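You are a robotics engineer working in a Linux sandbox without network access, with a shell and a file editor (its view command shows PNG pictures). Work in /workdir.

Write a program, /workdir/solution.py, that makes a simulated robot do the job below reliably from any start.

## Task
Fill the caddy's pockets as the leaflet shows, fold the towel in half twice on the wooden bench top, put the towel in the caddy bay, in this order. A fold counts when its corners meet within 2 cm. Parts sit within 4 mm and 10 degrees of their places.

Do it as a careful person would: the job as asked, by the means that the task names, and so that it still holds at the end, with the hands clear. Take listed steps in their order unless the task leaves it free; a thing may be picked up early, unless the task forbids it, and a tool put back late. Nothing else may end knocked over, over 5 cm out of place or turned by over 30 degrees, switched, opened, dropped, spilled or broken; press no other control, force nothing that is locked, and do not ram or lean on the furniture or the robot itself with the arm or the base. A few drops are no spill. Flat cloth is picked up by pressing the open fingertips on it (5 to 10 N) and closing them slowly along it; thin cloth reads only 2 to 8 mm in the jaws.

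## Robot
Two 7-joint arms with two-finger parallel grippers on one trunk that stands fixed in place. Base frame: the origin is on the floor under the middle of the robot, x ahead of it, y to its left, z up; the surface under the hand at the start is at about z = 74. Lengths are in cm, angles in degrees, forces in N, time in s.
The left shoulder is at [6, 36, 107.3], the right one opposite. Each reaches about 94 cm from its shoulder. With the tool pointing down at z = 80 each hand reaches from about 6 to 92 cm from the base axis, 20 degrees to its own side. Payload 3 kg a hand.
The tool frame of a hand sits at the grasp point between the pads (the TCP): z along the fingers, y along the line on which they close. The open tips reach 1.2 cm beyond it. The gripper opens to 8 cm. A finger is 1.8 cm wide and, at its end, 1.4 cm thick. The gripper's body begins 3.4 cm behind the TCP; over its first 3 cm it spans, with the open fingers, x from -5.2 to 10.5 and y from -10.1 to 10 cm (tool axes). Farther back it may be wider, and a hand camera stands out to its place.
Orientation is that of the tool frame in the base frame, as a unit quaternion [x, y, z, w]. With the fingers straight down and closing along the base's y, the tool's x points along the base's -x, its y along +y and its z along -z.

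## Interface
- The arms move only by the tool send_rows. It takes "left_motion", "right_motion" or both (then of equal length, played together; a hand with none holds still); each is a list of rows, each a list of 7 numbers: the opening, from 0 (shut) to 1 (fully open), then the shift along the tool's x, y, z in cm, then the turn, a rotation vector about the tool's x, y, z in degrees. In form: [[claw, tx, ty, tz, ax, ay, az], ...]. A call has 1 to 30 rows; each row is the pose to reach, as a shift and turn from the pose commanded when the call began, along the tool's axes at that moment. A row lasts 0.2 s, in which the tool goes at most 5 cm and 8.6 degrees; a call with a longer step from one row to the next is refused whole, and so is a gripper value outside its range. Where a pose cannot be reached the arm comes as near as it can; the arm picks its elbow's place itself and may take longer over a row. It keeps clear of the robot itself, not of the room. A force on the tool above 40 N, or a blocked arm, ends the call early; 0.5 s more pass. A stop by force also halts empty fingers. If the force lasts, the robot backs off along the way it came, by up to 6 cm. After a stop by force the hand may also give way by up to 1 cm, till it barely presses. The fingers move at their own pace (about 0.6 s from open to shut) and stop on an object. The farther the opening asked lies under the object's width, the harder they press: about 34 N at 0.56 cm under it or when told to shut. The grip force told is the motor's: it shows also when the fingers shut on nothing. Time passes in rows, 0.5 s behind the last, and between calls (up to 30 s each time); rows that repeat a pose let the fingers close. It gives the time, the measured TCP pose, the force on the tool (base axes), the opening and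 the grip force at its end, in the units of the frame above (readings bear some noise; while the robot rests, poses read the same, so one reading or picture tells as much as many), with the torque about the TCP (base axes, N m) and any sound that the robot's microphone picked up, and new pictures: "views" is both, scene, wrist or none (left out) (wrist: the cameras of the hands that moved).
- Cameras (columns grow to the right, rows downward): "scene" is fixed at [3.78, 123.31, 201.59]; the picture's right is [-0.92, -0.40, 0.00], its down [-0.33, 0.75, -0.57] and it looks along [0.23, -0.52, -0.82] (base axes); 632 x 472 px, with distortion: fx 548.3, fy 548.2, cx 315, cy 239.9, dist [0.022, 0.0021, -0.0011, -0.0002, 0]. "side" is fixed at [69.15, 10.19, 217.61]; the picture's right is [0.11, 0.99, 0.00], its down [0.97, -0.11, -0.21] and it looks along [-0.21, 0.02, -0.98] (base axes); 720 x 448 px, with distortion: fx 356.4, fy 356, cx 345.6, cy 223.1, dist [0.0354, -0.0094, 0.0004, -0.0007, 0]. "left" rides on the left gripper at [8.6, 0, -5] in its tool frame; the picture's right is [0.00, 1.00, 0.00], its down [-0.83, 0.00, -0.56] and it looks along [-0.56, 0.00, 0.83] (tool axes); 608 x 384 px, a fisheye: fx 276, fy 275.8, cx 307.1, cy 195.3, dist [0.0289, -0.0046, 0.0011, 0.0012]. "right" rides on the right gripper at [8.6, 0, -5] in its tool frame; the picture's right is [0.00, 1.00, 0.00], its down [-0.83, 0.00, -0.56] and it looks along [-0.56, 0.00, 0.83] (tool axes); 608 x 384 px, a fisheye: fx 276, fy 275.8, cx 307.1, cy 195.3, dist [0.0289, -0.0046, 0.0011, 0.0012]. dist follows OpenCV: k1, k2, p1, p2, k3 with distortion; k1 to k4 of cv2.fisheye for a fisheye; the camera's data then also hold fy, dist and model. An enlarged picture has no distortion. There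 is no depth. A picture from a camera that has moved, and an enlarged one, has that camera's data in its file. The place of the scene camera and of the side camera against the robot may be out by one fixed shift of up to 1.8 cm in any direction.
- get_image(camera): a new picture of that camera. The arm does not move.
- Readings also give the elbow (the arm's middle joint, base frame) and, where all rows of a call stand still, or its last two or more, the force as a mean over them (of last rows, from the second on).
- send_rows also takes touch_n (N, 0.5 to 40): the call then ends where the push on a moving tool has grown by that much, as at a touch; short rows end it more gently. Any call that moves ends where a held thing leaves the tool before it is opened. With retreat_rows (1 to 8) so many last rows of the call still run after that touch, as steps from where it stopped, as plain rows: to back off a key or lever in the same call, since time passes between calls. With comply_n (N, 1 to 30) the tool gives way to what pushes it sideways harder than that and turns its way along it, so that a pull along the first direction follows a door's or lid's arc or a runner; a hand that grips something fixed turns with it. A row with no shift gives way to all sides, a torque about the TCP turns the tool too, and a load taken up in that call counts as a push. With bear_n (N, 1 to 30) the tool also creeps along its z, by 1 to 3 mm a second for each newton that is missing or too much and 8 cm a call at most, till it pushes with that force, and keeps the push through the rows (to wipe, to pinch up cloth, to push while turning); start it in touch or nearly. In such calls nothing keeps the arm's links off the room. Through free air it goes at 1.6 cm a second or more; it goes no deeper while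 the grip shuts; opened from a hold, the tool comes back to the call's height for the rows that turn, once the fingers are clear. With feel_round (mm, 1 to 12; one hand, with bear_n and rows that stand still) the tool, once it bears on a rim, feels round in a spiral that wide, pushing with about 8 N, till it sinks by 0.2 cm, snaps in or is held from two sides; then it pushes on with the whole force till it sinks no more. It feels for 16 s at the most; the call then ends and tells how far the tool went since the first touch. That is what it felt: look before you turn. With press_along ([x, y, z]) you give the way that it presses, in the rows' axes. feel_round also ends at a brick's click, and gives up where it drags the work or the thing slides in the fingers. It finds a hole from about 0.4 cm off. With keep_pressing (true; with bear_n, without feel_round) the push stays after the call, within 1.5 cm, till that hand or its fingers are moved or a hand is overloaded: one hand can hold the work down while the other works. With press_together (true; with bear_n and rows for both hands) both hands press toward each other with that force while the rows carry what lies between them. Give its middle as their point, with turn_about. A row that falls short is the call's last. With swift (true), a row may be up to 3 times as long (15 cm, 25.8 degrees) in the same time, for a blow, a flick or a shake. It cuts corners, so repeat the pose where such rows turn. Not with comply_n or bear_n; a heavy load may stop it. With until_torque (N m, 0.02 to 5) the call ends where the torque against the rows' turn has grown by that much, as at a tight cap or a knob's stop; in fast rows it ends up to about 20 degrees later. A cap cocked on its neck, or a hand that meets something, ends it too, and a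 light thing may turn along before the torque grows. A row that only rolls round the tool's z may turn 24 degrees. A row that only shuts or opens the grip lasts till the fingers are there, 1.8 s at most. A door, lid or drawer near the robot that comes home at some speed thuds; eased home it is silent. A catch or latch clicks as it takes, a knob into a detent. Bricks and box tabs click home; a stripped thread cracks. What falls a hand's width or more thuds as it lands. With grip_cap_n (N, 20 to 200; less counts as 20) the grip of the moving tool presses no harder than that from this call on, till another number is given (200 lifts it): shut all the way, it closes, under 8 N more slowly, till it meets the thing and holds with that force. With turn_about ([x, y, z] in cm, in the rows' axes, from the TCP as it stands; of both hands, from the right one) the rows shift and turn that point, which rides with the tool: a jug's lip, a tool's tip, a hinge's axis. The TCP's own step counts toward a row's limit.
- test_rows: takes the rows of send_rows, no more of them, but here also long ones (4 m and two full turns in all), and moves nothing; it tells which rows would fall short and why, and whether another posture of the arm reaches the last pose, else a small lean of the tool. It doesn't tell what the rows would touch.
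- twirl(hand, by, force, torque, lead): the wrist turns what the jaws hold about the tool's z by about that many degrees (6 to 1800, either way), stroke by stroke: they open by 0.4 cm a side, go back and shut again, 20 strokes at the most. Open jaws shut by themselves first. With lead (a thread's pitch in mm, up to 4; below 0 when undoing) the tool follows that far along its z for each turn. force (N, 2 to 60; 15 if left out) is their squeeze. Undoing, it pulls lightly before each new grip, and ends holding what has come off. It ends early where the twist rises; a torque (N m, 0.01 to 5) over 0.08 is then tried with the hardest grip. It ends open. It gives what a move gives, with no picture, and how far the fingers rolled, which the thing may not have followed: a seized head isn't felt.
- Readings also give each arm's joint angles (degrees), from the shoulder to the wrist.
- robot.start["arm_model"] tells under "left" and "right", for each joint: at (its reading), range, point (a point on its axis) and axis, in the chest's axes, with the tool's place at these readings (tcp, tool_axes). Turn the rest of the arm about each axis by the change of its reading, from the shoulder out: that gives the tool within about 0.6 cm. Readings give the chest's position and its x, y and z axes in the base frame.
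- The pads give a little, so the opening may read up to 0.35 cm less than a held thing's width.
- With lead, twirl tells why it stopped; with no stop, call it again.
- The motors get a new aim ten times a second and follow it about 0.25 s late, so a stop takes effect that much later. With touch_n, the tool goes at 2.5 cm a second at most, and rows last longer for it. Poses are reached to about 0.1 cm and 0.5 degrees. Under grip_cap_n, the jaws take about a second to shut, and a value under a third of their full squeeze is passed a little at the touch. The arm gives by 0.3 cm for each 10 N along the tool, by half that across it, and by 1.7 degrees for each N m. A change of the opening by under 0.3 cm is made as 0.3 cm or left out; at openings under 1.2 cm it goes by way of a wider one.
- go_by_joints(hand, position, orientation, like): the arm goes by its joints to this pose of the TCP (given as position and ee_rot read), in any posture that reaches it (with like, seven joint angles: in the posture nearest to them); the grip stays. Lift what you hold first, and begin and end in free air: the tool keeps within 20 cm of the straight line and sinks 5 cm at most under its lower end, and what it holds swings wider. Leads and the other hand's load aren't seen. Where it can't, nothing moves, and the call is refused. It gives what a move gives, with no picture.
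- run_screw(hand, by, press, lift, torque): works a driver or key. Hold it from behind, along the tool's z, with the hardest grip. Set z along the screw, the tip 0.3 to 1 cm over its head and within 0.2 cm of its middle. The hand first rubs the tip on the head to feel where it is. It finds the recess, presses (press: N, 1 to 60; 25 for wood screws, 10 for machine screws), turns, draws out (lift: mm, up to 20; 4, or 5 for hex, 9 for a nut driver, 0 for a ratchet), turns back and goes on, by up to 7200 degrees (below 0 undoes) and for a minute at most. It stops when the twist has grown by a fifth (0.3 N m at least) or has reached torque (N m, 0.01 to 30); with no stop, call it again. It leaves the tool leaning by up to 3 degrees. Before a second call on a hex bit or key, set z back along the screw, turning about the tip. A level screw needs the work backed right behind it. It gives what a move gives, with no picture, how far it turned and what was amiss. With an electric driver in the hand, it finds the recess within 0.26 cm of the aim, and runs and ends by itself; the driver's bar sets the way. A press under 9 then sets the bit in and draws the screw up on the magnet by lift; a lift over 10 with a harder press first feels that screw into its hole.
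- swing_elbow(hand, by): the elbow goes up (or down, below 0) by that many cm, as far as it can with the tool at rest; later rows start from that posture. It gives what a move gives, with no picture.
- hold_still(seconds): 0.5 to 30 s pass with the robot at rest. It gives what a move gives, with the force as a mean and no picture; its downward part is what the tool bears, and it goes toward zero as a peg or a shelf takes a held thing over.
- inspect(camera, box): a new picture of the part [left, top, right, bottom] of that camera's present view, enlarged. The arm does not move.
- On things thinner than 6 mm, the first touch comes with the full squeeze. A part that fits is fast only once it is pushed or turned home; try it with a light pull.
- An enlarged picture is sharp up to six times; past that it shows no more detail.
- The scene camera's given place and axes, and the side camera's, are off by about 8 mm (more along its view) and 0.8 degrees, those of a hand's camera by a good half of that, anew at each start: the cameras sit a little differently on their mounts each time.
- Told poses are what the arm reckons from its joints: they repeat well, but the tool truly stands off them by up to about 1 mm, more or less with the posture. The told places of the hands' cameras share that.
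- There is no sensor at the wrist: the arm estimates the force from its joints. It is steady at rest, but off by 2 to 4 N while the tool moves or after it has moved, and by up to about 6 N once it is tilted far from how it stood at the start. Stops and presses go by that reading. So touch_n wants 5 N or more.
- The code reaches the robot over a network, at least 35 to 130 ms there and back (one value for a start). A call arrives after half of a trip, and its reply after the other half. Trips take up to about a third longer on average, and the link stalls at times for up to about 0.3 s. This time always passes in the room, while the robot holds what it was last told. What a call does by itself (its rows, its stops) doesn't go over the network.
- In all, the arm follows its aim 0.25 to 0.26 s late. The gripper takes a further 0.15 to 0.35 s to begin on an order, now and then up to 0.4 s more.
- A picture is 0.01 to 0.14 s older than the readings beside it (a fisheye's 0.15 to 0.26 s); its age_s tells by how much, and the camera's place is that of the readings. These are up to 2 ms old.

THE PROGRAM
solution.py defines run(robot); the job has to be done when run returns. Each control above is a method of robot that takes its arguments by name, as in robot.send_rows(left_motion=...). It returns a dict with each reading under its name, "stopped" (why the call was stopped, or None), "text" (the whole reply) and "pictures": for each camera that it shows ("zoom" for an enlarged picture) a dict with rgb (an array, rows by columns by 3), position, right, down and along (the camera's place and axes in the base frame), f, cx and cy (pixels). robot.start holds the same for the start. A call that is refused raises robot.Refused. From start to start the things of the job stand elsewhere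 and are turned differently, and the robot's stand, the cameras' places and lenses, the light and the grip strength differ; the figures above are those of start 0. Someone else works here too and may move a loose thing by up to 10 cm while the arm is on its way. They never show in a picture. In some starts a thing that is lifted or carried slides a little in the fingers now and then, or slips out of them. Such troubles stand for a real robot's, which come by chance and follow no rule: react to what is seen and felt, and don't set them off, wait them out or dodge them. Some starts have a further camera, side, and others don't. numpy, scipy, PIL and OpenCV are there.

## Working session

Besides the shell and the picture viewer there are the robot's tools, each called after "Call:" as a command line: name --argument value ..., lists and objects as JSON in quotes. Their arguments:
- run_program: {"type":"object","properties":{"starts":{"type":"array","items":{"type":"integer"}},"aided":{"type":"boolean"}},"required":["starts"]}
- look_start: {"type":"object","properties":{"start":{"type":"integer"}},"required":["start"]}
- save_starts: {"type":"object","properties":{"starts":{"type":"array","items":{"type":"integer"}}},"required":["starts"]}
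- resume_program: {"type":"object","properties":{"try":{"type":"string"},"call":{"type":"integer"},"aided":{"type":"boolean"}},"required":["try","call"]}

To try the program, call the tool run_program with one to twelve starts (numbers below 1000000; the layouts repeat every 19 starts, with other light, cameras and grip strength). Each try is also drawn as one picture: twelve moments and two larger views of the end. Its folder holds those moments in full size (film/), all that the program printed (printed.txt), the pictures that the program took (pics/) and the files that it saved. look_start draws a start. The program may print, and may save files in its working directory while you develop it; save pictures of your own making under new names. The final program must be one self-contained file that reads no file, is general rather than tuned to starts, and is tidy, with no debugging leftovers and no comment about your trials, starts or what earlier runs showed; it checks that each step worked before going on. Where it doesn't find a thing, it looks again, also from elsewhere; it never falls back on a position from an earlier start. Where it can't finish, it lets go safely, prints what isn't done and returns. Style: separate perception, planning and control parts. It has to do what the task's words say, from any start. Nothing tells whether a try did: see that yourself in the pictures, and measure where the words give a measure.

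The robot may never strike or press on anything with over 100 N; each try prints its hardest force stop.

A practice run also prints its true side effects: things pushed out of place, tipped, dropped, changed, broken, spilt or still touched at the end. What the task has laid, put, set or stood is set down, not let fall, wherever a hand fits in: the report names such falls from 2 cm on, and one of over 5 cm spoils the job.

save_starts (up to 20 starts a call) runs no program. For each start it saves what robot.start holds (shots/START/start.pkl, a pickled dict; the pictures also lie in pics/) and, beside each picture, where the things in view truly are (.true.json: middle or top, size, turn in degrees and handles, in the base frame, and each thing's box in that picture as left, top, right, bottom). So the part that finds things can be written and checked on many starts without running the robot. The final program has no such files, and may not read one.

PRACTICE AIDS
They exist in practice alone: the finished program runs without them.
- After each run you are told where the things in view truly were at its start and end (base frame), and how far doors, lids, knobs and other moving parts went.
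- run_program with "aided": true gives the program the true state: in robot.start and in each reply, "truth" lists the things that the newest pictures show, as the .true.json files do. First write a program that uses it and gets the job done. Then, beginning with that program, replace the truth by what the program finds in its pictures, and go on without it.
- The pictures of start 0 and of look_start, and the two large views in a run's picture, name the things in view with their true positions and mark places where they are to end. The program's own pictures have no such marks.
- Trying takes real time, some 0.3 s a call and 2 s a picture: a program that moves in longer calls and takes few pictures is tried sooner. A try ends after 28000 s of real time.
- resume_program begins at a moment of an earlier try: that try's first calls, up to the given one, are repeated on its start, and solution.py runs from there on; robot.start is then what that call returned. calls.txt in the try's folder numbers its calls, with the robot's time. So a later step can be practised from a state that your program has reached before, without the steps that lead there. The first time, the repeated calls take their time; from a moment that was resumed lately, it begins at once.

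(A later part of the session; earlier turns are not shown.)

```bash
cd /workdir && wc -l src/*.py && cat src/h_towel.py
```

```text
   128 src/a_head.py
   155 src/b_models.py
   287 src/c_view.py
   390 src/d_find.py
   214 src/d_towel.py
   316 src/e_plan.py
   168 src/e_towel.py
   125 src/f_control.py
   254 src/g_parts.py
   473 src/h_towel.py
     5 src/z_run.py
  2515 total


# ======================================================================================
# Control: looking at the towel and handling it
# ======================================================================================

class Cloth:
    """The hands' ways with the towel. Places are told from the bench's near edge and the caddy's left wall."""

    def __init__(self, arms, scene):
        self.arms, self.scene, self.sweeper = arms, scene, {}
        self.relief = self.wall = None
        self.edges = []         # the bench's edge, as each view showed it

    # ---- looking

    @property
    def edge(self):
        return np.median(self.edges)

    def view_from(self, target, yaw, slant, distance):
        self.arms.go('left', self.raised('left', 18), viewpoint('left', target, yaw, slant, distance), opening=OPEN)
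        return self.arms.look('left')

    def prepare(self):
        """Calibrate the left camera on the caddy, and map what stands around the towel."""
        arms, scene, views = self.arms, self.scene, []
        arms.go('right', self.raised('right', 22), PARKING['right'])
        for spot, *angles in (((0, 38, 0), 0, 20, 42), ((0, 6, 0), 20, 20, 38), ((0, 2, 2), -70, 35, 32),
                              ((2, 2, 2), -170, 12, 32), ((0, 45, 0), -110, 20, 40)):
            views.append(self.view_from(scene.caddy(spot), *angles))
            if len(views) == 1:
                balance_colours(views[0])
        scene.move_caddy(calibrate(views[:4], scene.caddy, scene.parts, inertia=60))
        scene.leaflet = find_leaflet(views, scene.caddy) or scene.leaflet
        map_benches(views, scene)
        towel = ndimage.binary_dilation(sum(find_towel([view], scene.caddy).mask for view in views[::4]), iterations=12)
        scene.clutter &= sample(np.float32(towel), cells_at(GROUND)) < 0.5
        self.note_caddy(scene.caddy)
        self.edges = find_bench_edge(views, self.wall + 5, self.wall + 45)
        if not self.edges:
            raise Stuck("the bench's edge was not found")
        LOG('prepared', np.round(self.edges, 1), scene.caddy, arms.mounts['left'].error, 'leaflet', scene.leaflet, 'wall', self.wall)  # DEV

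    def note_caddy(self, pose):
        self.scene.move_caddy(pose)
        self.relief = Relief(self.scene, clutter_height=4.2)
        self.wall = pose(np.array([(-15.3, 14.2, 0), (15.3, 14.2, 0)]))[:, 1].max()

    def check_caddy(self):
        """Look whether the caddy is still where it was."""
        view = self.view_from(self.scene.caddy((0, 2, 0)), 0, 20, 38)
        caddy, share = refit_caddy([view], self.scene.caddy, self.scene.parts)
        if share < 0.3:
            caddy, share = refit_caddy([view], spot_caddy(view) or caddy, self.scene.parts, WIDE_SEARCH)
        LOG('caddy', caddy.p - self.scene.caddy.p, round(share, 2))  # DEV
        if share >= 0.3:
            self.note_caddy(caddy)

    def see(self, hand, height=0.0):
        view = self.arms.look(hand)
        outline = find_towel([view], self.scene.caddy, height)
        SHOW(self.arms, view, outline)  # DEV
        return outline

    def survey(self, y=22, yaws=(0, -90), height=0.0):
        """The towel's outline as the left camera shows it from some sides."""
        if self.arms.reply['time_s'] > getattr(self, 'cap', 1e9): raise Stuck('time cap')  # DEV
        views = [self.view_from(self.spot(16.5, y, 0), yaw, 18, 42) for yaw in yaws]
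        self.edges += find_bench_edge(views, self.wall + 5, self.wall + 45)
        outline = find_towel(views, self.scene.caddy, height)
        SHOW(self.arms, views[0], outline)  # DEV
        return outline

    def find(self):
        """The towel's outline, wherever it lies on the bench or in the bay."""
        for y in (22, -10, 50, -35):
            outline = self.survey(y)
            if outline.area > 60:
                return outline
        raise Stuck('the towel was not found')

    # ---- handling

    def spot(self, x, y, height):
        return vec(self.edge + x, self.wall + y, TABLE + height)

    def holds(self, *hands):
        return all(self.arms.openings[hand] == 0 and 0.06 < self.arms.width(hand) < 2.0 for hand in hands)

    def moved(self, hand, shift):
        """A hand's pose after a shift, as upright as may be."""
        pose = self.arms.pose(hand)
        return cloth_pose(hand, pose.p + shift, yaw_and_lean(hand, pose)[0])

    def raised(self, hand, height):
        pose = self.arms.pose(hand)
        return self.moved(hand, Z * (TABLE + height - pose.p[2])) if pose.p[2] < TABLE + height else pose

    def lead(self, *stations, **options):
        """Lead the hands through stations, each a pose per hand. Tells whether they got there and still hold the cloth."""
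        hands = stations[0]
        return (self.arms.follow({hand: [Step(station[hand]) for station in stations] for hand in hands}, **options)
                and self.holds(*hands))

    def carry(self, hand, *poses, **options):
        return self.lead(*[{hand: pose} for pose in poses], **options)

    def stretch(self, point, span, step, most):
        """Move the left hand away from the right one, at a point, till the cloth pulls. Returns their distance, or 0."""
        slack = self.arms.force('right')
        tr = []  # DEV
        while span < most and (self.arms.force('right') - slack)[1] < 2.5:
            span += step
            if not (self.carry('left', abreast(point, span)['left']) and self.holds('right')):
                return 0.0
            tr.append((round(float(span), 1), round(float((self.arms.force('right') - slack)[1]), 1)))  # DEV
        LOG('stretched', tr[-3:], len(tr), self.arms.width('left'), self.arms.width('right'))  # DEV
        return span - 0.8 * step

    def hover(self, pinch):
        """Bring open jaws over their place, by way of a safe height."""
        above = cloth_pose(pinch.hand, pinch.point(lift=14), pinch.yaw)
        return self.arms.follow({pinch.hand: [Step(self.raised(pinch.hand, 14)), Step(above, pinch.opening)]})

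    def sweep(self, *pinches, press=7):
        """Press the finger tips down and close them along the cloth. Tells whether each hand has got it."""
        arms = self.arms
        self.sweeper.update({p.hand: np.sign(p.turn[:, 1] @ p.way) for p in pinches})
        if not (arms.follow({p.hand: [Step(p.pose(lift=5), p.opening), Step(p.pose(lift=1.4))] for p in pinches}, speed=3)
                and arms.follow({p.hand: [Step(p.pose())] for p in pinches}, speed=0.6)):
            return False
        if not arms.follow({p.hand: [Step(rows=3), Step(p.pose(closed=1), 0.0, rows=10), Step()] for p in pinches}, bear_n=press):
            arms.follow({p.hand: [Step(opening=0.0), Step(rows=2)] for p in pinches})
        LOG('sweep', *[f'{p.hand} {p.edge[:2]} yaw {p.yaw:.0f} lean {angle_between(p.turn[:, 2], -Z):.0f} w{arms.width(p.hand)}' for p in pinches])  # DEV
        return self.holds(*[p.hand for p in pinches])

    def release(self, *hands, toward=None):
        """Open the jaws with one finger standing still, and lift the hands off.

        The cloth falls flat toward the other finger: the one that swept it in, or that on a given side.
        """
        paths = {}
        for hand in hands:
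            way = unit(self.arms.pose(hand).R[:, 1] * (1, 1, 0))
            way = way * (self.sweeper.get(hand, 1) if toward is None else np.sign(way @ toward))
            way = way * (self.arms.openings[hand] == 0)
            paths[hand] = [Step(self.moved(hand, 2.5 * way), 5.0, rows=4), Step(rows=2), Step(self.moved(hand, 3 * way + 9 * Z))]
        if not self.arms.follow(paths, speed=2.2):
            self.arms.follow({hand: [Step(opening=5.0), Step(self.raised(hand, 10))] for hand in hands}, speed=2.2)

    def withdraw(self, hand):
        """Take an empty hand out of the way; where it is hemmed in, by its joints."""
        aside = cloth_pose(hand, self.spot(10, 52 if hand == 'left' else -46, 28))
        if self.arms.go(hand, self.raised(hand, 16), aside):
            return
        inward = unit((SHOULDERS[hand] - self.arms.pose(hand).p) * (1, 1, 0))
        self.arms.go(hand, self.arms.pose(hand).shifted(4 * inward + 6 * Z), self.moved(hand, 4 * inward + 16 * Z))
        if not (self.arms.go(hand, aside) or self.arms.go_by_joints(hand, aside)):
            raise Stuck(f'the {hand} arm is blocked')

    def put_down(self):
        """End with empty hands, the right one out of the way. What they still hold is trailed onto the bench."""
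        arms = self.arms
        holder = next((hand for hand in HANDS if self.holds(hand)), None)
        if holder and arms.pose(holder).p[0] < self.edge + 8:
            arms.follow({hand: [Step(self.moved(hand, 8 * X + 6 * Z))] for hand in HANDS if self.holds(hand)}, speed=3)
        other = 'left' if holder == 'right' else 'right'
        for hand in HANDS:
            if hand != holder and arms.openings[hand] == 0:
                self.release(hand)
        self.withdraw(other)
        if holder:
            LOG('put down', holder)  # DEV
            path = ((15, 10, 44), (20, 35, 4)) if holder == 'left' else ((14, 8, 40), (10, 8, 5))
            arms.go(holder, self.raised(holder, 14), *[cloth_pose(holder, self.spot(*point)) for point in path], speed=3)
            self.release(holder)
        if holder == 'right':
            self.withdraw('right')


# ======================================================================================
# The job, second step: the towel is spread out
# ======================================================================================

class Spreading:
    """Hangs the towel from two corners and draws it onto the bench, until these share a long edge."""

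    def __init__(self, cloth):
        self.cloth, self.arms, self.missed = cloth, cloth.arms, []

    def misses(self, corner):
        return sum(np.linalg.norm(corner.tip - spot) < 3 for spot in self.missed)

    def doubt(self, corner):
        """How unpromising a corner is to pinch, with the misses so far."""
        return corner.doubt + 0.8 * self.misses(corner)

    def take(self, hand, corners):
        """Pinch and lift the first of some corners that the hand can get at. Tells whether it holds."""
        cloth = self.cloth
        for corner in corners:
            step = 0.6 if self.misses(corner) % 2 else 0.2
            pinch = corner_pinch(hand, corner, cloth.relief, step)
            if pinch and cloth.hover(pinch):
                closer = cloth.see(hand).nearest(corner.tip, 2.5)
                pinch = closer and corner_pinch(hand, closer, cloth.relief, step) or pinch
                if cloth.sweep(pinch) and cloth.carry(hand, cloth.raised(hand, 7), speed=2):
                    return True
                self.missed.append(corner.tip)
                cloth.release(hand)
                return False
        return False

    def take_top_layer(self, outline):
        """Gather a ridge inside the outline with the left hand, and lift it. Tells whether it holds."""
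        cloth = self.cloth
        points = (at_height(point, cloth.scene.height_under([point]) - TABLE + 0.4) for point in outline.inner_points())
        pinches = (ridge_pinch('left', point, way, -45) for point in points for way in (X, Y))
        pinch = next((pinch for pinch in pinches if pinch.fits(cloth.relief)), None)
        if pinch and cloth.hover(pinch):
            if cloth.sweep(pinch, press=5) and cloth.carry('left', cloth.raised('left', 7), speed=2):
                return True
            cloth.release('left')
        return False

    def locate_tip(self, hand, holder, swing):
        """Let the towel hang from one hand before the other one's camera. Returns where its lowest tip is, or None."""
        arms, cloth = self.arms, self.cloth
        top = cloth.spot(14, min(-4, 20 - cloth.wall), TIP_HEIGHT + 42)
        lookout = sideways(hand, at_height(top, TIP_HEIGHT + 5), -62, 20)
        lookout = lookout.shifted(-20 * unit(lookout.R[:, 2] * (1, 1, 0)))

        def look(aside):
            arms.follow({hand: [Step(lookout @ Pose(aside * Y), OPEN), Step(rows=2)]})
            view = arms.look(hand)
            TIPSHOW(arms, view, spot_tips(view, top))  # DEV
            return view

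        if not cloth.carry(holder, cloth.raised(holder, 54), sideways(holder, top, -55, swing), speed=3.5):
            return None
        lowest = min([spot[2] for spot in spot_tips(look(0), top)], default=0)
        top = top - Z * max(lowest - TABLE - TIP_HEIGHT, 0)
        if not cloth.carry(holder, sideways(holder, top, -55, swing), speed=2):
            return None
        return find_tip([look(aside) for aside in (0, 9, -9)], top)

    def take_tip(self, hand, tip):
        """Clamp a hanging tip from below. Tells whether the hand holds it."""
        arms, pose = self.arms, sideways(hand, tip, -100, 20)
        if arms.go(hand, pose @ Pose((4, 0, -10))) and arms.go(hand, pose @ Pose((4, 0, 0)), pose, speed=2):
            arms.follow({hand: [Step(opening=0.0, rows=5), Step(rows=2)]})
        TIPSHOW(arms, arms.look(hand), [tip])  # DEV
        LOG('took', hand, arms.width(hand), 'length %.1f' % max(np.linalg.norm(tip - arms.pose(h).p) for h in HANDS), min((np.round(pose.inv()(c), 1).tolist() for c in TOWEL(arms)), key=np.linalg.norm) if TOWEL(arms) is not None else '')  # DEV
        if self.cloth.holds(hand):
            return True
        arms.follow({hand: [Step(opening=OPEN, rows=2), Step(pose @ Pose((4, 0, 0))), Step(pose @ Pose((4, 0, -12)))]}, speed=3)
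        return False

    def hang_by_diagonal(self):
        """Pass the towel from hand to hand by its lowest tip, until they hold opposite corners. Tells whether they do."""
        arms, cloth = self.arms, self.cloth
        holder, hand = HANDS
        for attempt in range(6):
            tip = self.locate_tip(hand, holder, -30 * (attempt % 2))
            if not cloth.holds(holder):
                return False
            if tip is None or not self.take_tip(hand, tip):
                continue
            length = np.linalg.norm(tip - arms.pose(holder).p)
            if length > 39 or attempt > 3:
                return True
            point = at_height(tip, 54)
            if not cloth.lead({'right': sideways('right', point, -45), 'left': sideways('left', point + 0.8 * length * Y, -45)}, speed=3):
                return False
            arms.follow({holder: [Step(opening=OPEN, rows=3), Step(rows=2), Step(arms.pose(holder) @ Pose(-12 * Z))]})
            holder, hand = hand, holder
        return False

    def lay(self):
        """Stretch the towel and draw it over the bench's near edge till it lies, with both hands low on its far side.

        Returns how far the hands are apart, or 0. By its diagonal, the towel is laid with its right tip over the bay.
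        """
        arms, cloth, start = self.arms, self.cloth, self.cloth.spot(8.5, 0, 34)
        span = np.clip(np.linalg.norm(arms.pose('left').p - arms.pose('right').p) - 2, 23, 42)
        if not cloth.lead({hand: cloth.raised(hand, 12) for hand in HANDS}, abreast(start, span), speed=4):
            return 0.0
        span = cloth.stretch(start, span, 1.2, 45)
        if span < 28:
            return 0.0
        y = 38 - span if span > DIAGONAL else 22 - span / 2

        def at(x, height, roll=0):
            return abreast(cloth.spot(x, y, height), span, roll)

        end = {hand: pose.shifted(Z * max(cloth.relief.lift_needed(pose(hand_points(0))) - 0.4, 3 * (pose.p[1] < cloth.wall)))
               for hand, pose in at(27.5, 2).items()}
        cloth.lead(at(7.5, 30), at(-1.5, 27, 12), at(-1.5, 15, 12), speed=3.5)
        return span * (cloth.holds(*HANDS) and cloth.lead(at(11.5, 7), end, speed=2.5))

    def lay_out(self):
        """Lay the towel out from both hands. If it lies folded along its diagonal, go on with the long edge that is on top."""
        cloth, span = self.cloth, self.lay()
        if span > DIAGONAL:
            cloth.release('left', toward=X)
            outline = cloth.survey(22, yaws=(-90,))
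            partners = [corner for corner in outline.corners if leads_to(outline, corner, self.arms.pose('right').p)]
            LOG('choice', partners)  # DEV
            if not self.take('left', sorted(partners, key=self.doubt)):
                return cloth.release('right', toward=X)
            span = self.lay()
        if span:
            cloth.release(*HANDS, toward=X)

    def takeable(self, edge):
        return all(self.misses(corner) < 2 and corner_pinch(hand, corner, self.cloth.relief)
                   for hand, corner in zip(HANDS, (edge.left, edge.right)))

    def run(self, lay_again=False):
        """Spread the towel out and return the pinches for its first fold."""
        cloth, lays = self.cloth, 0
        for count in range(1, 21):
            outline = cloth.find()
            edge = flat_edge(outline)
            pinches = edge and not lay_again and edge.midline_pinches(cloth.relief)
            if pinches:
                return pinches
            edge = next(filter(self.takeable, long_edges(outline)), None)
            LOG('round', self.arms.reply['time_s'], edge and (edge.left, edge.right), len(long_edges(outline)))  # DEV
            lays = lays + 1 if edge and lays < 3 and not is_folded(outline) else 0
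            if lays:
                if self.take('right', [edge.right]) and self.take('left', [edge.left]):
                    self.lay_out()
                elif cloth.holds('right'):
                    cloth.release('right')
            else:
                corners = [] if is_folded(outline) or count % 5 == 0 else sorted(outline.corners, key=self.doubt)
                if (self.take('left', corners) or self.take_top_layer(outline)) and self.hang_by_diagonal():
                    self.missed = []
                    self.lay_out()
            cloth.put_down()
            lay_again = False
        raise Stuck('the towel could not be spread out')


# ======================================================================================
# The job, last steps: the towel is folded twice and laid in the bay
# ======================================================================================

class Folding:
    """Each fold is made by lifting the towel along the fold's line and drawing it over the bench's near edge."""

    def __init__(self, cloth):
        self.cloth, self.arms = cloth, cloth.arms

    def measure(self, y, near, height):
        outline = self.cloth.survey(y, height=height)
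        sheet = Sheet(outline, near) if outline.area > 100 else None
        REL(self.arms, f'{sheet} area {outline.area:.0f}')  # DEV
        return sheet

    def fold_lengthwise(self, pinches):
        """Make the first fold with both hands. Tells whether the towel was laid down."""
        arms, cloth = self.arms, self.cloth
        if not (all(cloth.hover(pinch) for pinch in pinches) and cloth.sweep(*pinches)):
            cloth.release(*HANDS)
            return False
        span = np.linalg.norm(arms.pose('left').p - arms.pose('right').p) - 0.8
        y = 21.5 - span / 2

        def at(x, height):
            return abreast(cloth.spot(x, y, height), span)

        if not cloth.lead({hand: cloth.raised(hand, 8) for hand in HANDS}, at(10, 18), speed=3):
            return False
        span = cloth.stretch(cloth.spot(10, y, 18), span, 0.6, span + 4) if self.taut else span + 0.8
        if span:
            cloth.lead(at(-2.5, 18), at(-3, 7), speed=2.5)
        if not (span and cloth.holds(*HANDS) and cloth.lead(at(1.5, 3.5), at(13.5, 3.2), at(17.5, 2.2), speed=2)):
            return False
        cloth.release(*HANDS, toward=X)
        return True

    def fold_across(self, strip):
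        """Make the second fold with the left hand. Tells whether the towel was laid down.

        A first pinch on the crease raises both layers into a tent, whose faces the jaws then clamp nearer the middle.
        """
        arms, cloth = self.arms, self.cloth
        pinch = ridge_pinch('left', strip.spot(0, 1) - 0.1 * strip.across, -strip.along, 0)
        if not (pinch.fits(cloth.relief) and cloth.hover(pinch) and cloth.sweep(pinch)
                and cloth.carry('left', cloth.raised('left', 5.5), speed=1.0)):
            cloth.release('left')
            return False

        def astride(height):
            return cloth_pose('left', at_height(strip.middle + 2.3 * strip.across, height), pinch.yaw)

        arms.follow({'left': [Step(opening=OPEN, rows=5), Step()]})
        arms.go('left', cloth.raised('left', 7), astride(7), astride(TIP + 0.4), speed=1.2)
        arms.follow({'left': [Step(opening=0.0, rows=8), Step()]})
        LOG('clamped', arms.width('left'))  # DEV

        def over(x, height, yaw=-90, roll=0):
            return cloth_pose('left', cloth.spot(x, 31, height), yaw, roll=roll)

        if not (cloth.holds('left')
                and cloth.carry('left', cloth.raised('left', 21), over(6.5, 21, -45), over(-2.5, 21), speed=2, spin=5)
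                and cloth.carry('left', over(-2.5, 13), over(7.5, 5), over(16.5, 3.3, roll=22), over(21.5, 2.4, roll=22), speed=2)):
            return False
        cloth.release('left', toward=X)
        return True

    def slide(self, packet, spine):
        """Press the open finger tips on the packet and slide it till it lies along x with its spine's middle at a point."""
        arms = self.arms

        def on(spine, along, height):
            return cloth_pose('left', at_height(spine - 7.5 * along, TIP + height), heading(along) + 90)

        start = packet.spot(1, 0), packet.along
        if (arms.follow({'left': [Step(self.cloth.raised('left', 14)), Step(on(*start, 10), 7.0), Step(on(*start, 2))]})
                and arms.go('left', on(*start, 0.5), speed=0.6) and arms.follow({'left': [Step(rows=4)]}, bear_n=6)):
            goal = on(spine + 0.4 * unit(spine - start[0]), X, arms.pose('left').p[2] - TABLE - TIP)
            arms.follow({'left': [Step(goal), Step()]}, speed=1.0, spin=4, bear_n=6)
        arms.go('left', self.cloth.raised('left', 10), speed=2)

    def jut_out(self, packet):
        """Slide the packet till its open end juts out over the bench's near edge. Returns it as it then lies, or None."""
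        cloth, length = self.cloth, packet.size[0]
        for _ in range(3):
            self.slide(packet, cloth.spot(length - OVERHANG, 34.5, 0))
            packet = self.measure(30, X, 0.5)
            LOG('jut', packet and round(cloth.edge + length - packet.spot(1, 0)[0], 2), round(cloth.edge, 2))  # DEV
            if not packet or (abs(cloth.edge + length - OVERHANG - packet.spot(1, 0)[0]) < 0.5 and abs(heading(packet.along)) < 5):
                return packet
        return None

    def scoop(self, y):
        """Pass one finger under what juts out from the bench at y, and clamp it by its faces. Tells whether the hand holds it."""
        arms, cloth = self.arms, self.cloth

        def at(x, height, opening=OPEN, **lean):
            return scoop_pose(vec(cloth.edge + x, y, TABLE + height), opening, **lean)

        way_in = [cloth_pose('left', vec(cloth.edge + 14, y, TABLE + 18), 90), at(9.5, 14, tilt=0, pitch=25), at(1.5, 8, pitch=25), at(-3.7, 2)]
        under = arms.go('left', cloth.raised('left', 18), *way_in, opening=OPEN, speed=3, spin=6)
        under = under and arms.go('left', at(-3.7, -1.3), at(-0.6, -3.6), speed=1.2)
        if under and arms.follow({'left': [Step(at(-0.6, -2.4, 7.0), 7.0, rows=3), Step(at(-0.9, -0.5, 4.0), 4.0, rows=5), Step(),
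                                           Step(at(-0.4, 0.5, 0.4), 0.0, rows=7), Step(rows=2)]}) and cloth.holds('left'):
            LOG('scooped', arms.width('left'), arms.reply['left_joint angles'])  # DEV
            hang = cloth_pose('left', vec(cloth.edge + 12, y, TABLE + 24), 90, SCOOP_PITCH)
            return cloth.carry('left', at(4, 10, 0.4, pitch=25), at(12, 22, 0.4, tilt=0, pitch=25), hang, speed=2, spin=5)
        arms.set_jaws('left', OPEN)
        arms.go('left', *[pose for pose in way_in[::-1] if pose.p[2] > arms.pose('left').p[2]], speed=2, spin=6)
        return False

    def stow(self, packet):
        """Lift the packet by its open end and draw it over the caddy's near wall into the bay. Tells whether it was laid there."""
        cloth, caddy = self.cloth, self.cloth.scene.caddy
        packet = self.jut_out(packet)
        if not (packet and self.scoop(packet.spot(-0.8, 0)[1])):
            return False

        def over(x, height, roll=0):
            return cloth_pose('left', caddy((x, 4.5, height)), heading(caddy.R[:, 0]) - 90, SCOOP_PITCH, roll)

        if not (cloth.carry('left', over(-12, 24), over(-19, 24), speed=2.5, spin=6)
                and cloth.carry('left', over(-19, 16), over(-9, 8), over(1, 4.5, 12), over(5.5, 3.2, 12), speed=2)):
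            return False
        cloth.release('left', toward=X)
        return True
```

```bash
cd /workdir && cat src/e_towel.py src/d_towel.py
```

```text
# ======================================================================================
# Planning: poses and pinches for the towel
# ======================================================================================

TOWEL_LONG, TOWEL_SHORT = 39.2, 27.3
HOLD_YAW = {'left': -90.0, 'right': 90.0}       # jaws closing along x, cameras on the outer sides
WRIST_BACK, WRIST_ASIDE = 20.7, 8.8             # the wrist's middle, from the TCP
DIAGONAL = 40.5                                 # hands farther apart than this hold opposite corners
TIP_HEIGHT = 30.0                               # where the hanging towel's lowest tip is taken
RIDGE = 4.8                                     # the opening from which a ridge is gathered
SCOOP_TILT, SCOOP_PITCH = 45.0, 16.0            # how the tool leans to take the towel from the bench's edge
OVERHANG = 2.4                                  # how far the towel juts out for that


def at_height(point, height):
    return vec(*point[:2], TABLE + height)


def in_reach(hand, pose):
    x, y, z = pose.inv()(SHOULDERS[hand]) + WRIST_BACK * Z
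    return 21.0 < np.hypot(np.hypot(x, y) - WRIST_ASIDE, z) < 71.0


def least_lean(hand, R, points, axis, most):
    """A tool's orientation, leaned about an axis by as little as brings some points within reach; or None."""
    turns = (turn(axis, angle) @ R for angle in sorted(range(-most, most + 1), key=abs))
    return next((R for R in turns if all(in_reach(hand, Pose(point, R)) for point in points)), None)


def cloth_pose(hand, point, yaw=None, pitch=0.0, roll=0.0):
    """A downward tool at a point. It leans, and then stays back, as far as the arm's reach demands."""
    upright = turn(Y, roll) @ tool_turn(HOLD_YAW[hand] if yaw is None else yaw, pitch)
    for near in point - np.arange(0, 20, 0.5)[:, None] * X:
        R = least_lean(hand, upright, [near], np.cross(Z, near - SHOULDERS[hand]), 30)
        if R is not None:
            return Pose(near, R)
    return Pose(point, upright)


def abreast(point, span, roll=0.0):
    """Poses of the hands side by side, the right one at a point. Close together, they lean away from each other."""
    pitch = -np.clip(2 * (34 - span), 0, 25)
    return {hand: cloth_pose(hand, point + span * (hand == 'left') * Y, pitch=pitch, roll=roll) for hand in HANDS}


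def sideways(hand, point, pitch, swing=0.0):
    """A tool that points toward the other arm's side, swung so far toward the robot. At a pitch of -90 it is level."""
    return Pose(point, tool_turn(HOLD_YAW[hand] * (1 + swing / 90), pitch))


def scoop_pose(lower_tip, opening, tilt=SCOOP_TILT, pitch=SCOOP_PITCH):
    """The left tool tilted toward the robot, by its lower finger's tip. The arm needs the pitch to tilt it there."""
    R = turn(Y, -tilt) @ tool_turn(90, pitch)
    return Pose(lower_tip + opening / 2 * turn(Y, -tilt) @ X - (TIP + 0.2) * R[:, 2], R)


def yaw_along(way, near):
    """The yaw, nearest to a given one, at which the jaws close along a direction."""
    return near + wrap(heading(way) - 90 - near, 180)


@dataclass(eq=False)
class Pinch:
    """One finger pins the cloth, the other sweeps its edge in from outside and presses it against the first."""
    hand: str
    edge: np.ndarray        # where the sweep meets the edge, at the height of what the cloth lies on
    way: np.ndarray         # from the pinning finger toward the sweeping one
    yaw: float
    depth: float = 4.8
    margin: float = 1.0
    step: float = 0.2       # the pinning finger stands this much higher than the other
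    travel: float = 1.0     # the sweeping finger's share of the closing

    @property
    def opening(self):
        return self.depth + self.margin

    def point(self, closed=0.0, lift=0.0):
        """Where the TCP is when the jaws have closed by this share."""
        return self.edge + self.way * ((0.5 + closed * (0.5 - self.travel)) * self.opening - self.depth) + (TIP + 0.1 + lift) * Z

    def turn(self):
        """The tool's orientation, or None where the arm doesn't get there with both fingers down."""
        R = tool_turn(self.yaw)
        R = least_lean(self.hand, R, [self.point(0), self.point(1), self.point(0, 5)], R[:, 1], 22)
        return None if R is None else turn(np.cross(Z, self.way), np.degrees(self.step / (self.opening + 1))) @ R

    def pose(self, closed=0.0, lift=0.0):
        return Pose(self.point(closed, lift), self.turn)

    def fits(self, relief):
        return (self.turn is not None and self.edge[0] > BENCH_EDGE + 1.5
                and relief.clearance(self.pose(lift=0.3)(hand_points(self.opening))) > 0.2)


def ridge_pinch(hand, point, way, yaw):
    """Both fingers stand on the cloth and close evenly, raising a ridge through a point."""
    return Pinch(hand, point, way, yaw_along(way, yaw), depth=RIDGE / 2, margin=RIDGE / 2, step=0.0, travel=0.5)


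def corner_pinch(hand, corner, relief, step=0.2):
    """The best pinch of a corner that keeps clear of all else, or None."""
    inside, pinches = corner.tip - 1.7 * corner.outward, []
    for yaw in middle_yaw(hand, corner.tip) + np.arange(-135, 136, 10):
        way = turn(Z, yaw) @ Y
        way = way * np.sign(way @ corner.outward)
        pinch = Pinch(hand, inside + way * (way @ (corner.tip - inside)), way, yaw, step=step)
        askew = angle_between(way, corner.outward)
        if askew < 50 and pinch.fits(relief):
            pinches.append((askew / 45 + angle_between(pinch.turn[:, 2], -Z) / 10 + abs(yaw - HOLD_YAW[hand]) / 120, pinch))
    return min(pinches, key=lambda rated: rated[0])[1] if pinches else None


@dataclass(eq=False)
class Edge:
    """A long edge of the towel, by its two corners."""
    outline: Outline
    left: Corner
    right: Corner

    @property
    def along(self):
        return unit(self.left.tip - self.right.tip)

    @property
    def is_flat(self):
        """Does the towel lie flat from this edge to beyond its midline, as its corners and sides tell?"""
        left, right = self.left, self.right
        return (abs(TOWEL_LONG - 0.1 - np.linalg.norm(left.tip - right.tip)) < 1.3 and max(left.doubt, right.doubt) < 0.8
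                and min(left.straight[0], right.straight[1]) > 17 and angle_between(self.along, Y) < 30
                and angle_between(left.sides[1], -self.along) < 30 and self.outline.bulge(left, right) < 2.8)

    def midline_pinches(self, relief):
        """Pinches of both ends of the towel's long midline, or None."""
        inward, pinches = np.cross(self.along, Z), []
        for hand, corner, way in (('left', self.left, -self.along), ('right', self.right, self.along)):
            end = self.outline.closest_point(corner.tip + (TOWEL_SHORT / 2 - 0.45) * inward)
            choice = (ridge_pinch(hand, end + inset * way, -inward, HOLD_YAW[hand]) for inset in (1.6, 2.4, 3.2))
            pinches.append(next((pinch for pinch in choice if pinch.fits(relief)), None))
        return pinches if all(pinches) else None


def flat_edge(outline):
    """The near edge of the towel, if it lies flat; else None."""
    edges = (Edge(outline, *pair) for pair in itertools.permutations(outline.all_corners, 2))
    return next((edge for edge in edges if edge.is_flat and outline.area > 0.55 * TOWEL_LONG * TOWEL_SHORT), None)


def leads_to(outline, corner, point):
    """Does a long edge, with nothing lying on it, lead from a corner to a point?"""
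    span = (point - corner.tip) * (1, 1, 0)
    way = outline.long_side(corner) if corner.doubt < 2.3 and 32 < np.linalg.norm(span) < 41.5 else None
    return way is not None and angle_between(way, span) < 17


def long_edges(outline):
    """The long edges by whose corners the towel would hang open, the most promising first."""
    edges = [Edge(outline, left, right) for left, right in itertools.permutations(outline.all_corners, 2)
             if left.tip[1] > right.tip[1] + 24 and (leads_to(outline, left, right.tip) or leads_to(outline, right, left.tip))]
    return sorted(edges, key=lambda edge: edge.left.doubt + edge.right.doubt + (edge.left.tip[0] + edge.right.tip[0]) / 50)


def is_folded(outline):
    """Does the towel lie in a neat rectangle, half its size or less?"""
    return outline.area < 0.55 * TOWEL_LONG * TOWEL_SHORT and Sheet(outline, X).notches.max() < 2.6


# ======================================================================================
# Perception: the towel
# ======================================================================================

CROSS_STRIPES = (5.7, 19.5)     # from a corner to where the first two stripes meet the long edge
CELL_CM = 0.2
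BENCH_GRID = np.stack(np.meshgrid(np.arange(24, 84, CELL_CM), np.arange(-20, 100, CELL_CM), [TABLE + 0.15],
                                  indexing='ij'), -1)[:, :, 0]


def round_brush(radius):
    return cv2.getStructuringElement(cv2.MORPH_ELLIPSE, (2 * int(radius / CELL_CM) + 1,) * 2)


def cells_at(points):
    """The column and row of BENCH_GRID under each point."""
    return (points - BENCH_GRID[0, 0])[..., 1::-1] / CELL_CM


def in_sight(view, solids, height):
    """The cells of BENCH_GRID that a view shows, with some solids (each given by its corners) in the way."""
    eye, hidden = view.pose.p, np.zeros(BENCH_GRID.shape[:2], np.uint8)
    for corners in solids:
        spots = eye + (corners - eye) * (BENCH_GRID[0, 0, 2] + height - eye[2]) / np.minimum(corners[:, 2:] - eye[2], -1)
        cv2.fillConvexPoly(hidden, cv2.convexHull(np.int32(cells_at(spots).round())), 1)
    return (sample(view.clear, view.project(BENCH_GRID + height * Z)) > 0.5) & (cv2.dilate(hidden, round_brush(0.2)) == 0)


def towel_mask(view, grid, seen):
    """The cells of a grid in which a view shows the towel: red cloth, and the pale stripes that adjoin it."""
    r, g, b = np.moveaxis(sample(view.rgb, view.project(grid)) + 6, -1, 0)
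    red = np.uint8(seen & (r - g > 0.2 * r + 8) & (g - b < 0.21 * (r - g)) & (b - g < 0.4 * (r - g)))
    red = cv2.morphologyEx(red, cv2.MORPH_OPEN, round_brush(0.4))
    pale = seen & (r * b > 0.96 * g * g) & (r > 1.06 * g) & (g - b < 0.14 * r) & (r > 70)
    cloth = cv2.morphologyEx(red | pale & cv2.dilate(red, round_brush(1.0)), cv2.MORPH_OPEN, round_brush(0.2))
    return cv2.morphologyEx(cloth, cv2.MORPH_CLOSE, round_brush(0.8)) > 0


def find_towel(views, caddy, height=0.0):
    """The towel's outline. From two sides, its raised parts count where they stand."""
    walls, grid = [caddy(solid.corners) for solid in CADDY_BODY[1:]], BENCH_GRID + height * Z
    seen = np.array([in_sight(view, walls, height) for view in views])
    masks = np.array([towel_mask(view, grid, cells) for view, cells in zip(views, seen)])
    mask = ndimage.binary_fill_holes(largest_patch(masks.any(0) & (masks | ~seen).all(0)))
    colours = np.array([sample(view.rgb, view.project(grid)) + 1 for view in views])
    pale = (ramp(colours[..., 1] / colours[..., 0], 0.42, 0.6) * masks).max(0)
    return Outline(mask, seen.any(0), np.float32(pale * cv2.erode(np.uint8(mask), round_brush(0.4))))


def spot_tips(view, holder):
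    """Where a view shows the lowest tips of the towel that hangs from a point, in the upright plane through that point."""
    aside = unit(np.cross(holder - view.pose.p, Z))
    upright = Pose(holder, np.array([-Z, aside, np.cross(aside, Z)]).T) @ Pose(-BENCH_GRID[0, BENCH_GRID.shape[1] // 2])
    grid = upright(BENCH_GRID)
    seen = (sample(view.clear, view.project(grid)) > 0.5) & (abs((grid - holder) @ aside) < 20)
    outline = Outline(largest_patch(towel_mask(view, grid, seen)), seen)
    tips = [corner.tip for corner in outline.corners if corner.tip[0] > outline.points[:, 0].max() - 3]
    cloth = BENCH_GRID[outline.mask]
    return [upright(cloth[np.linalg.norm(cloth - tip, axis=1) < 3.4].mean(0)) for tip in tips]


def meeting_point(eyes, spots):
    """How far the lines of sight from some eyes to some spots miss a common point, and that point."""
    across = np.eye(3) - np.einsum('ni,nj->nij', *[unit(np.subtract(spots, eyes))] * 2)
    point = np.linalg.solve(across.sum(0), np.einsum('nij,nj->i', across, eyes))
    return np.linalg.norm(np.einsum('nij,nj->ni', across, point - eyes), axis=1).max(), point


def find_tip(views, holder):
    """A point just inside the hanging towel's lowest tip, on which some level views agree; or None."""
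    eyes = np.array([view.pose.p for view in views])
    matches = [meeting_point(eyes, spots) for spots in itertools.product(*[spot_tips(view, holder) for view in views])]
    LOG('tips', [(round(float(m), 2), p) for m, p in matches])  # DEV
    points = [point for miss, point in matches if miss < 0.6 and np.linalg.norm((point - holder)[:2]) < 13]
    return min(points, key=lambda point: point[2], default=None)


@dataclass(eq=False)
class Corner:
    """A convex corner of the towel's outline."""
    tip: np.ndarray
    sides: np.ndarray       # the directions in which the outline leaves the tip: clockwise, anticlockwise
    straight: np.ndarray    # how far the outline runs straight along each of them

    @property
    def angle(self):
        return angle_between(*self.sides)

    @property
    def outward(self):
        return -unit(self.sides.sum(0))

    @property
    def doubt(self):
        """Near 0 for what looks like a true corner of the cloth, lying flat."""
        return max(self.angle - 92, (88 - self.angle) / 3, 0) / 15 + np.maximum(7 - self.straight, 0).sum() / 6

    def __repr__(self): return f'({self.tip[0]:.1f},{self.tip[1]:.1f} a{self.angle:.0f} s{self.straight[0]:.0f}/{self.straight[1]:.0f})'  # DEV


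class Outline:
    """The towel's outline on the bench: points at even spacing, anticlockwise."""

    def __init__(self, mask, seen, pale=None):
        self.mask, self.pale, self.area = mask, pale, mask.sum() * CELL_CM ** 2
        self.points = np.zeros((0, 3))
        self.all_corners, self.corners = [], []     # the second list leaves out those that may be partly hidden
        if self.area < 10:
            return
        ring = max(cv2.findContours(np.uint8(mask), cv2.RETR_EXTERNAL, cv2.CHAIN_APPROX_NONE)[0], key=len)[:, 0]
        ring = ndimage.gaussian_filter1d(BENCH_GRID[ring[:, 1], ring[:, 0]], 1.0, axis=0, mode='wrap')
        ring = ring if np.cross(ring, np.roll(ring, -1, 0))[:, 2].sum() > 0 else ring[::-1]
        along = np.r_[0, np.cumsum(np.linalg.norm(np.roll(ring, -1, 0) - ring, axis=1))]
        self.points = np.stack([np.interp(np.arange(0, along[-1], CELL_CM), along[:-1], axis, period=along[-1])
                                for axis in ring.T], -1)
        span = int(3.0 / CELL_CM)
        back, ahead = (unit(np.roll(self.points, shift, 0) - self.points) for shift in (span, -span))
        bend = np.degrees(np.arctan2(np.cross(ahead, back)[:, 2], -(ahead * back).sum(1)))
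        peaks = (bend > 40) & (bend == ndimage.maximum_filter1d(bend, 2 * span, mode='wrap'))
        free = sample(cv2.erode(np.float32(seen), round_brush(0.6), borderValue=0), cells_at(self.points)) > 0.5
        self.all_corners = [self._corner(index) for index in np.flatnonzero(peaks)]
        self.corners = list(itertools.compress(self.all_corners, free[peaks]))

    def _corner(self, index):
        ring = np.roll(self.points, -index, 0)
        runs = [ring[:len(ring) // 2:-1], ring[:len(ring) // 2]]
        lines = [fit_line(run[int(0.8 / CELL_CM):int(5.0 / CELL_CM)]) for run in runs]
        (start, way), (other_start, other_way) = lines
        tip = start + way * np.cross(other_start - start, other_way)[2] / (np.cross(way, other_way)[2] + 1e-9)
        tip = tip if np.linalg.norm(tip - ring[0]) < 0.9 else ring[0]
        return Corner(tip, np.array([way, other_way]), np.array([straight_length(run) for run in runs]))

    def long_side(self, corner):
        """The direction of a corner's side, if the stripes show it as a long edge that nothing lies on; else None."""
        stripe, shift, skew, depth = np.meshgrid(CROSS_STRIPES, np.arange(-2.8, 1.5, 0.2), np.linspace(-0.24, 0.24, 7),
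                                                 np.arange(1.5, 6, 0.5), indexing='ij')
        along = (stripe + shift + skew * (depth - 3.5))[..., None]
        for way, turning in zip(corner.sides, (-Z, Z)):
            pale = sample(self.pale, cells_at(corner.tip + along * way + depth[..., None] * np.cross(turning, way)))
            if pale.mean(-1).max((1, 2)).min() > 0.75:
                return way
        return None

    def nearest(self, point, within):
        """The corner nearest to a point, or None."""
        near = [corner for corner in self.corners if np.linalg.norm((corner.tip - point)[:2]) < within]
        return min(near, key=lambda corner: np.linalg.norm(corner.tip - point), default=None)

    def closest_point(self, point):
        return self.points[np.linalg.norm(self.points - point, axis=1).argmin()]

    def bulge(self, first, second):
        """How far the outline strays from the straight line between two corners."""
        return max(np.linalg.norm(self.closest_point(point) - point) for point in np.linspace(first.tip, second.tip, 20))

    def inner_points(self):
        """Points well inside the outline, from the near left to the far right."""
        inner = ndimage.distance_transform_edt(self.mask)[::5, ::5] * CELL_CM > 2.8
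        return sorted(BENCH_GRID[::5, ::5][inner], key=lambda point: point[0] - point[1])

    def extent(self, way):
        """How far the outline reaches back and forth along a direction."""
        return np.percentile(self.points @ way, (4, 96))


class Sheet:
    """The rectangle that the folded towel fills; its first side is the one nearest to a given direction."""

    def __init__(self, outline, near):
        angle = cv2.minAreaRect(np.float32(outline.points[:, :2]))[2]
        self.along = turn(Z, heading(near) + wrap(angle - heading(near), 90)) @ X
        self.across = np.cross(self.along, Z)
        axes = np.array([self.along, self.across])
        extents = np.array([outline.extent(way) for way in axes])
        self.middle, self.size = extents.mean(1) @ axes + outline.points[0, 2] * Z, np.ptp(extents, axis=1)
        self.notches = np.array([np.linalg.norm(outline.closest_point(spot) - spot)
                                 for spot in itertools.starmap(self.spot, itertools.product((-1, 1), repeat=2))])

    def spot(self, along, across):
        """A point on the sheet; -1 and 1 stand for its edges."""
        return self.middle + (along * self.size[0] * self.along + across * self.size[1] * self.across) / 2

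    def __repr__(self): return f'sheet {self.middle[:2]} h{heading(self.along):.0f} size {self.size} notch {self.notches}'  # DEV


def fit_line(points):
    """A point on the line that fits some points best, and its direction from the first toward the last."""
    way = np.linalg.svd(points - points.mean(0), full_matrices=False)[2][0]
    return points.mean(0), way * np.sign(way @ (points[-1] - points[0]))


def straight_length(run):
    """How far a run of points keeps close to its chord."""
    for end in range(10, len(run), 3):
        chord = run[end] - run[3]
        if abs(np.cross(run[3:end] - run[3], unit(chord))[:, 2]).max() > 0.35 + 0.02 * np.linalg.norm(chord):
            return np.linalg.norm(run[end - 3] - run[0])
    return np.linalg.norm(run[-1] - run[0])


def find_bench_edge(views, y_from, y_to):
    """The x of the wooden bench's near edge, by each of the views that show it from over the bench."""
    strip = BENCH_GRID[:int(16 / CELL_CM), (BENCH_GRID[0, :, 1] > y_from) & (BENCH_GRID[0, :, 1] < y_to)] - 0.15 * Z
    edges = []
    for view in views:
        rgb = sample(view.rgb, view.project(strip))
        rise = ndimage.gaussian_filter1d(np.percentile(rgb[..., 1] - rgb[..., 2], 65, axis=1), 1.5, order=1)
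        top = int(rise.argmax())
        if rise[top] > 3 and view.pose.p[0] > strip[top, 0, 0] + 2:
            near = slice(max(top - 3, 0), top + 4)
            edges.append(np.average(strip[near, 0, 0], weights=np.maximum(rise[near], 0) ** 2))
    return edges
```

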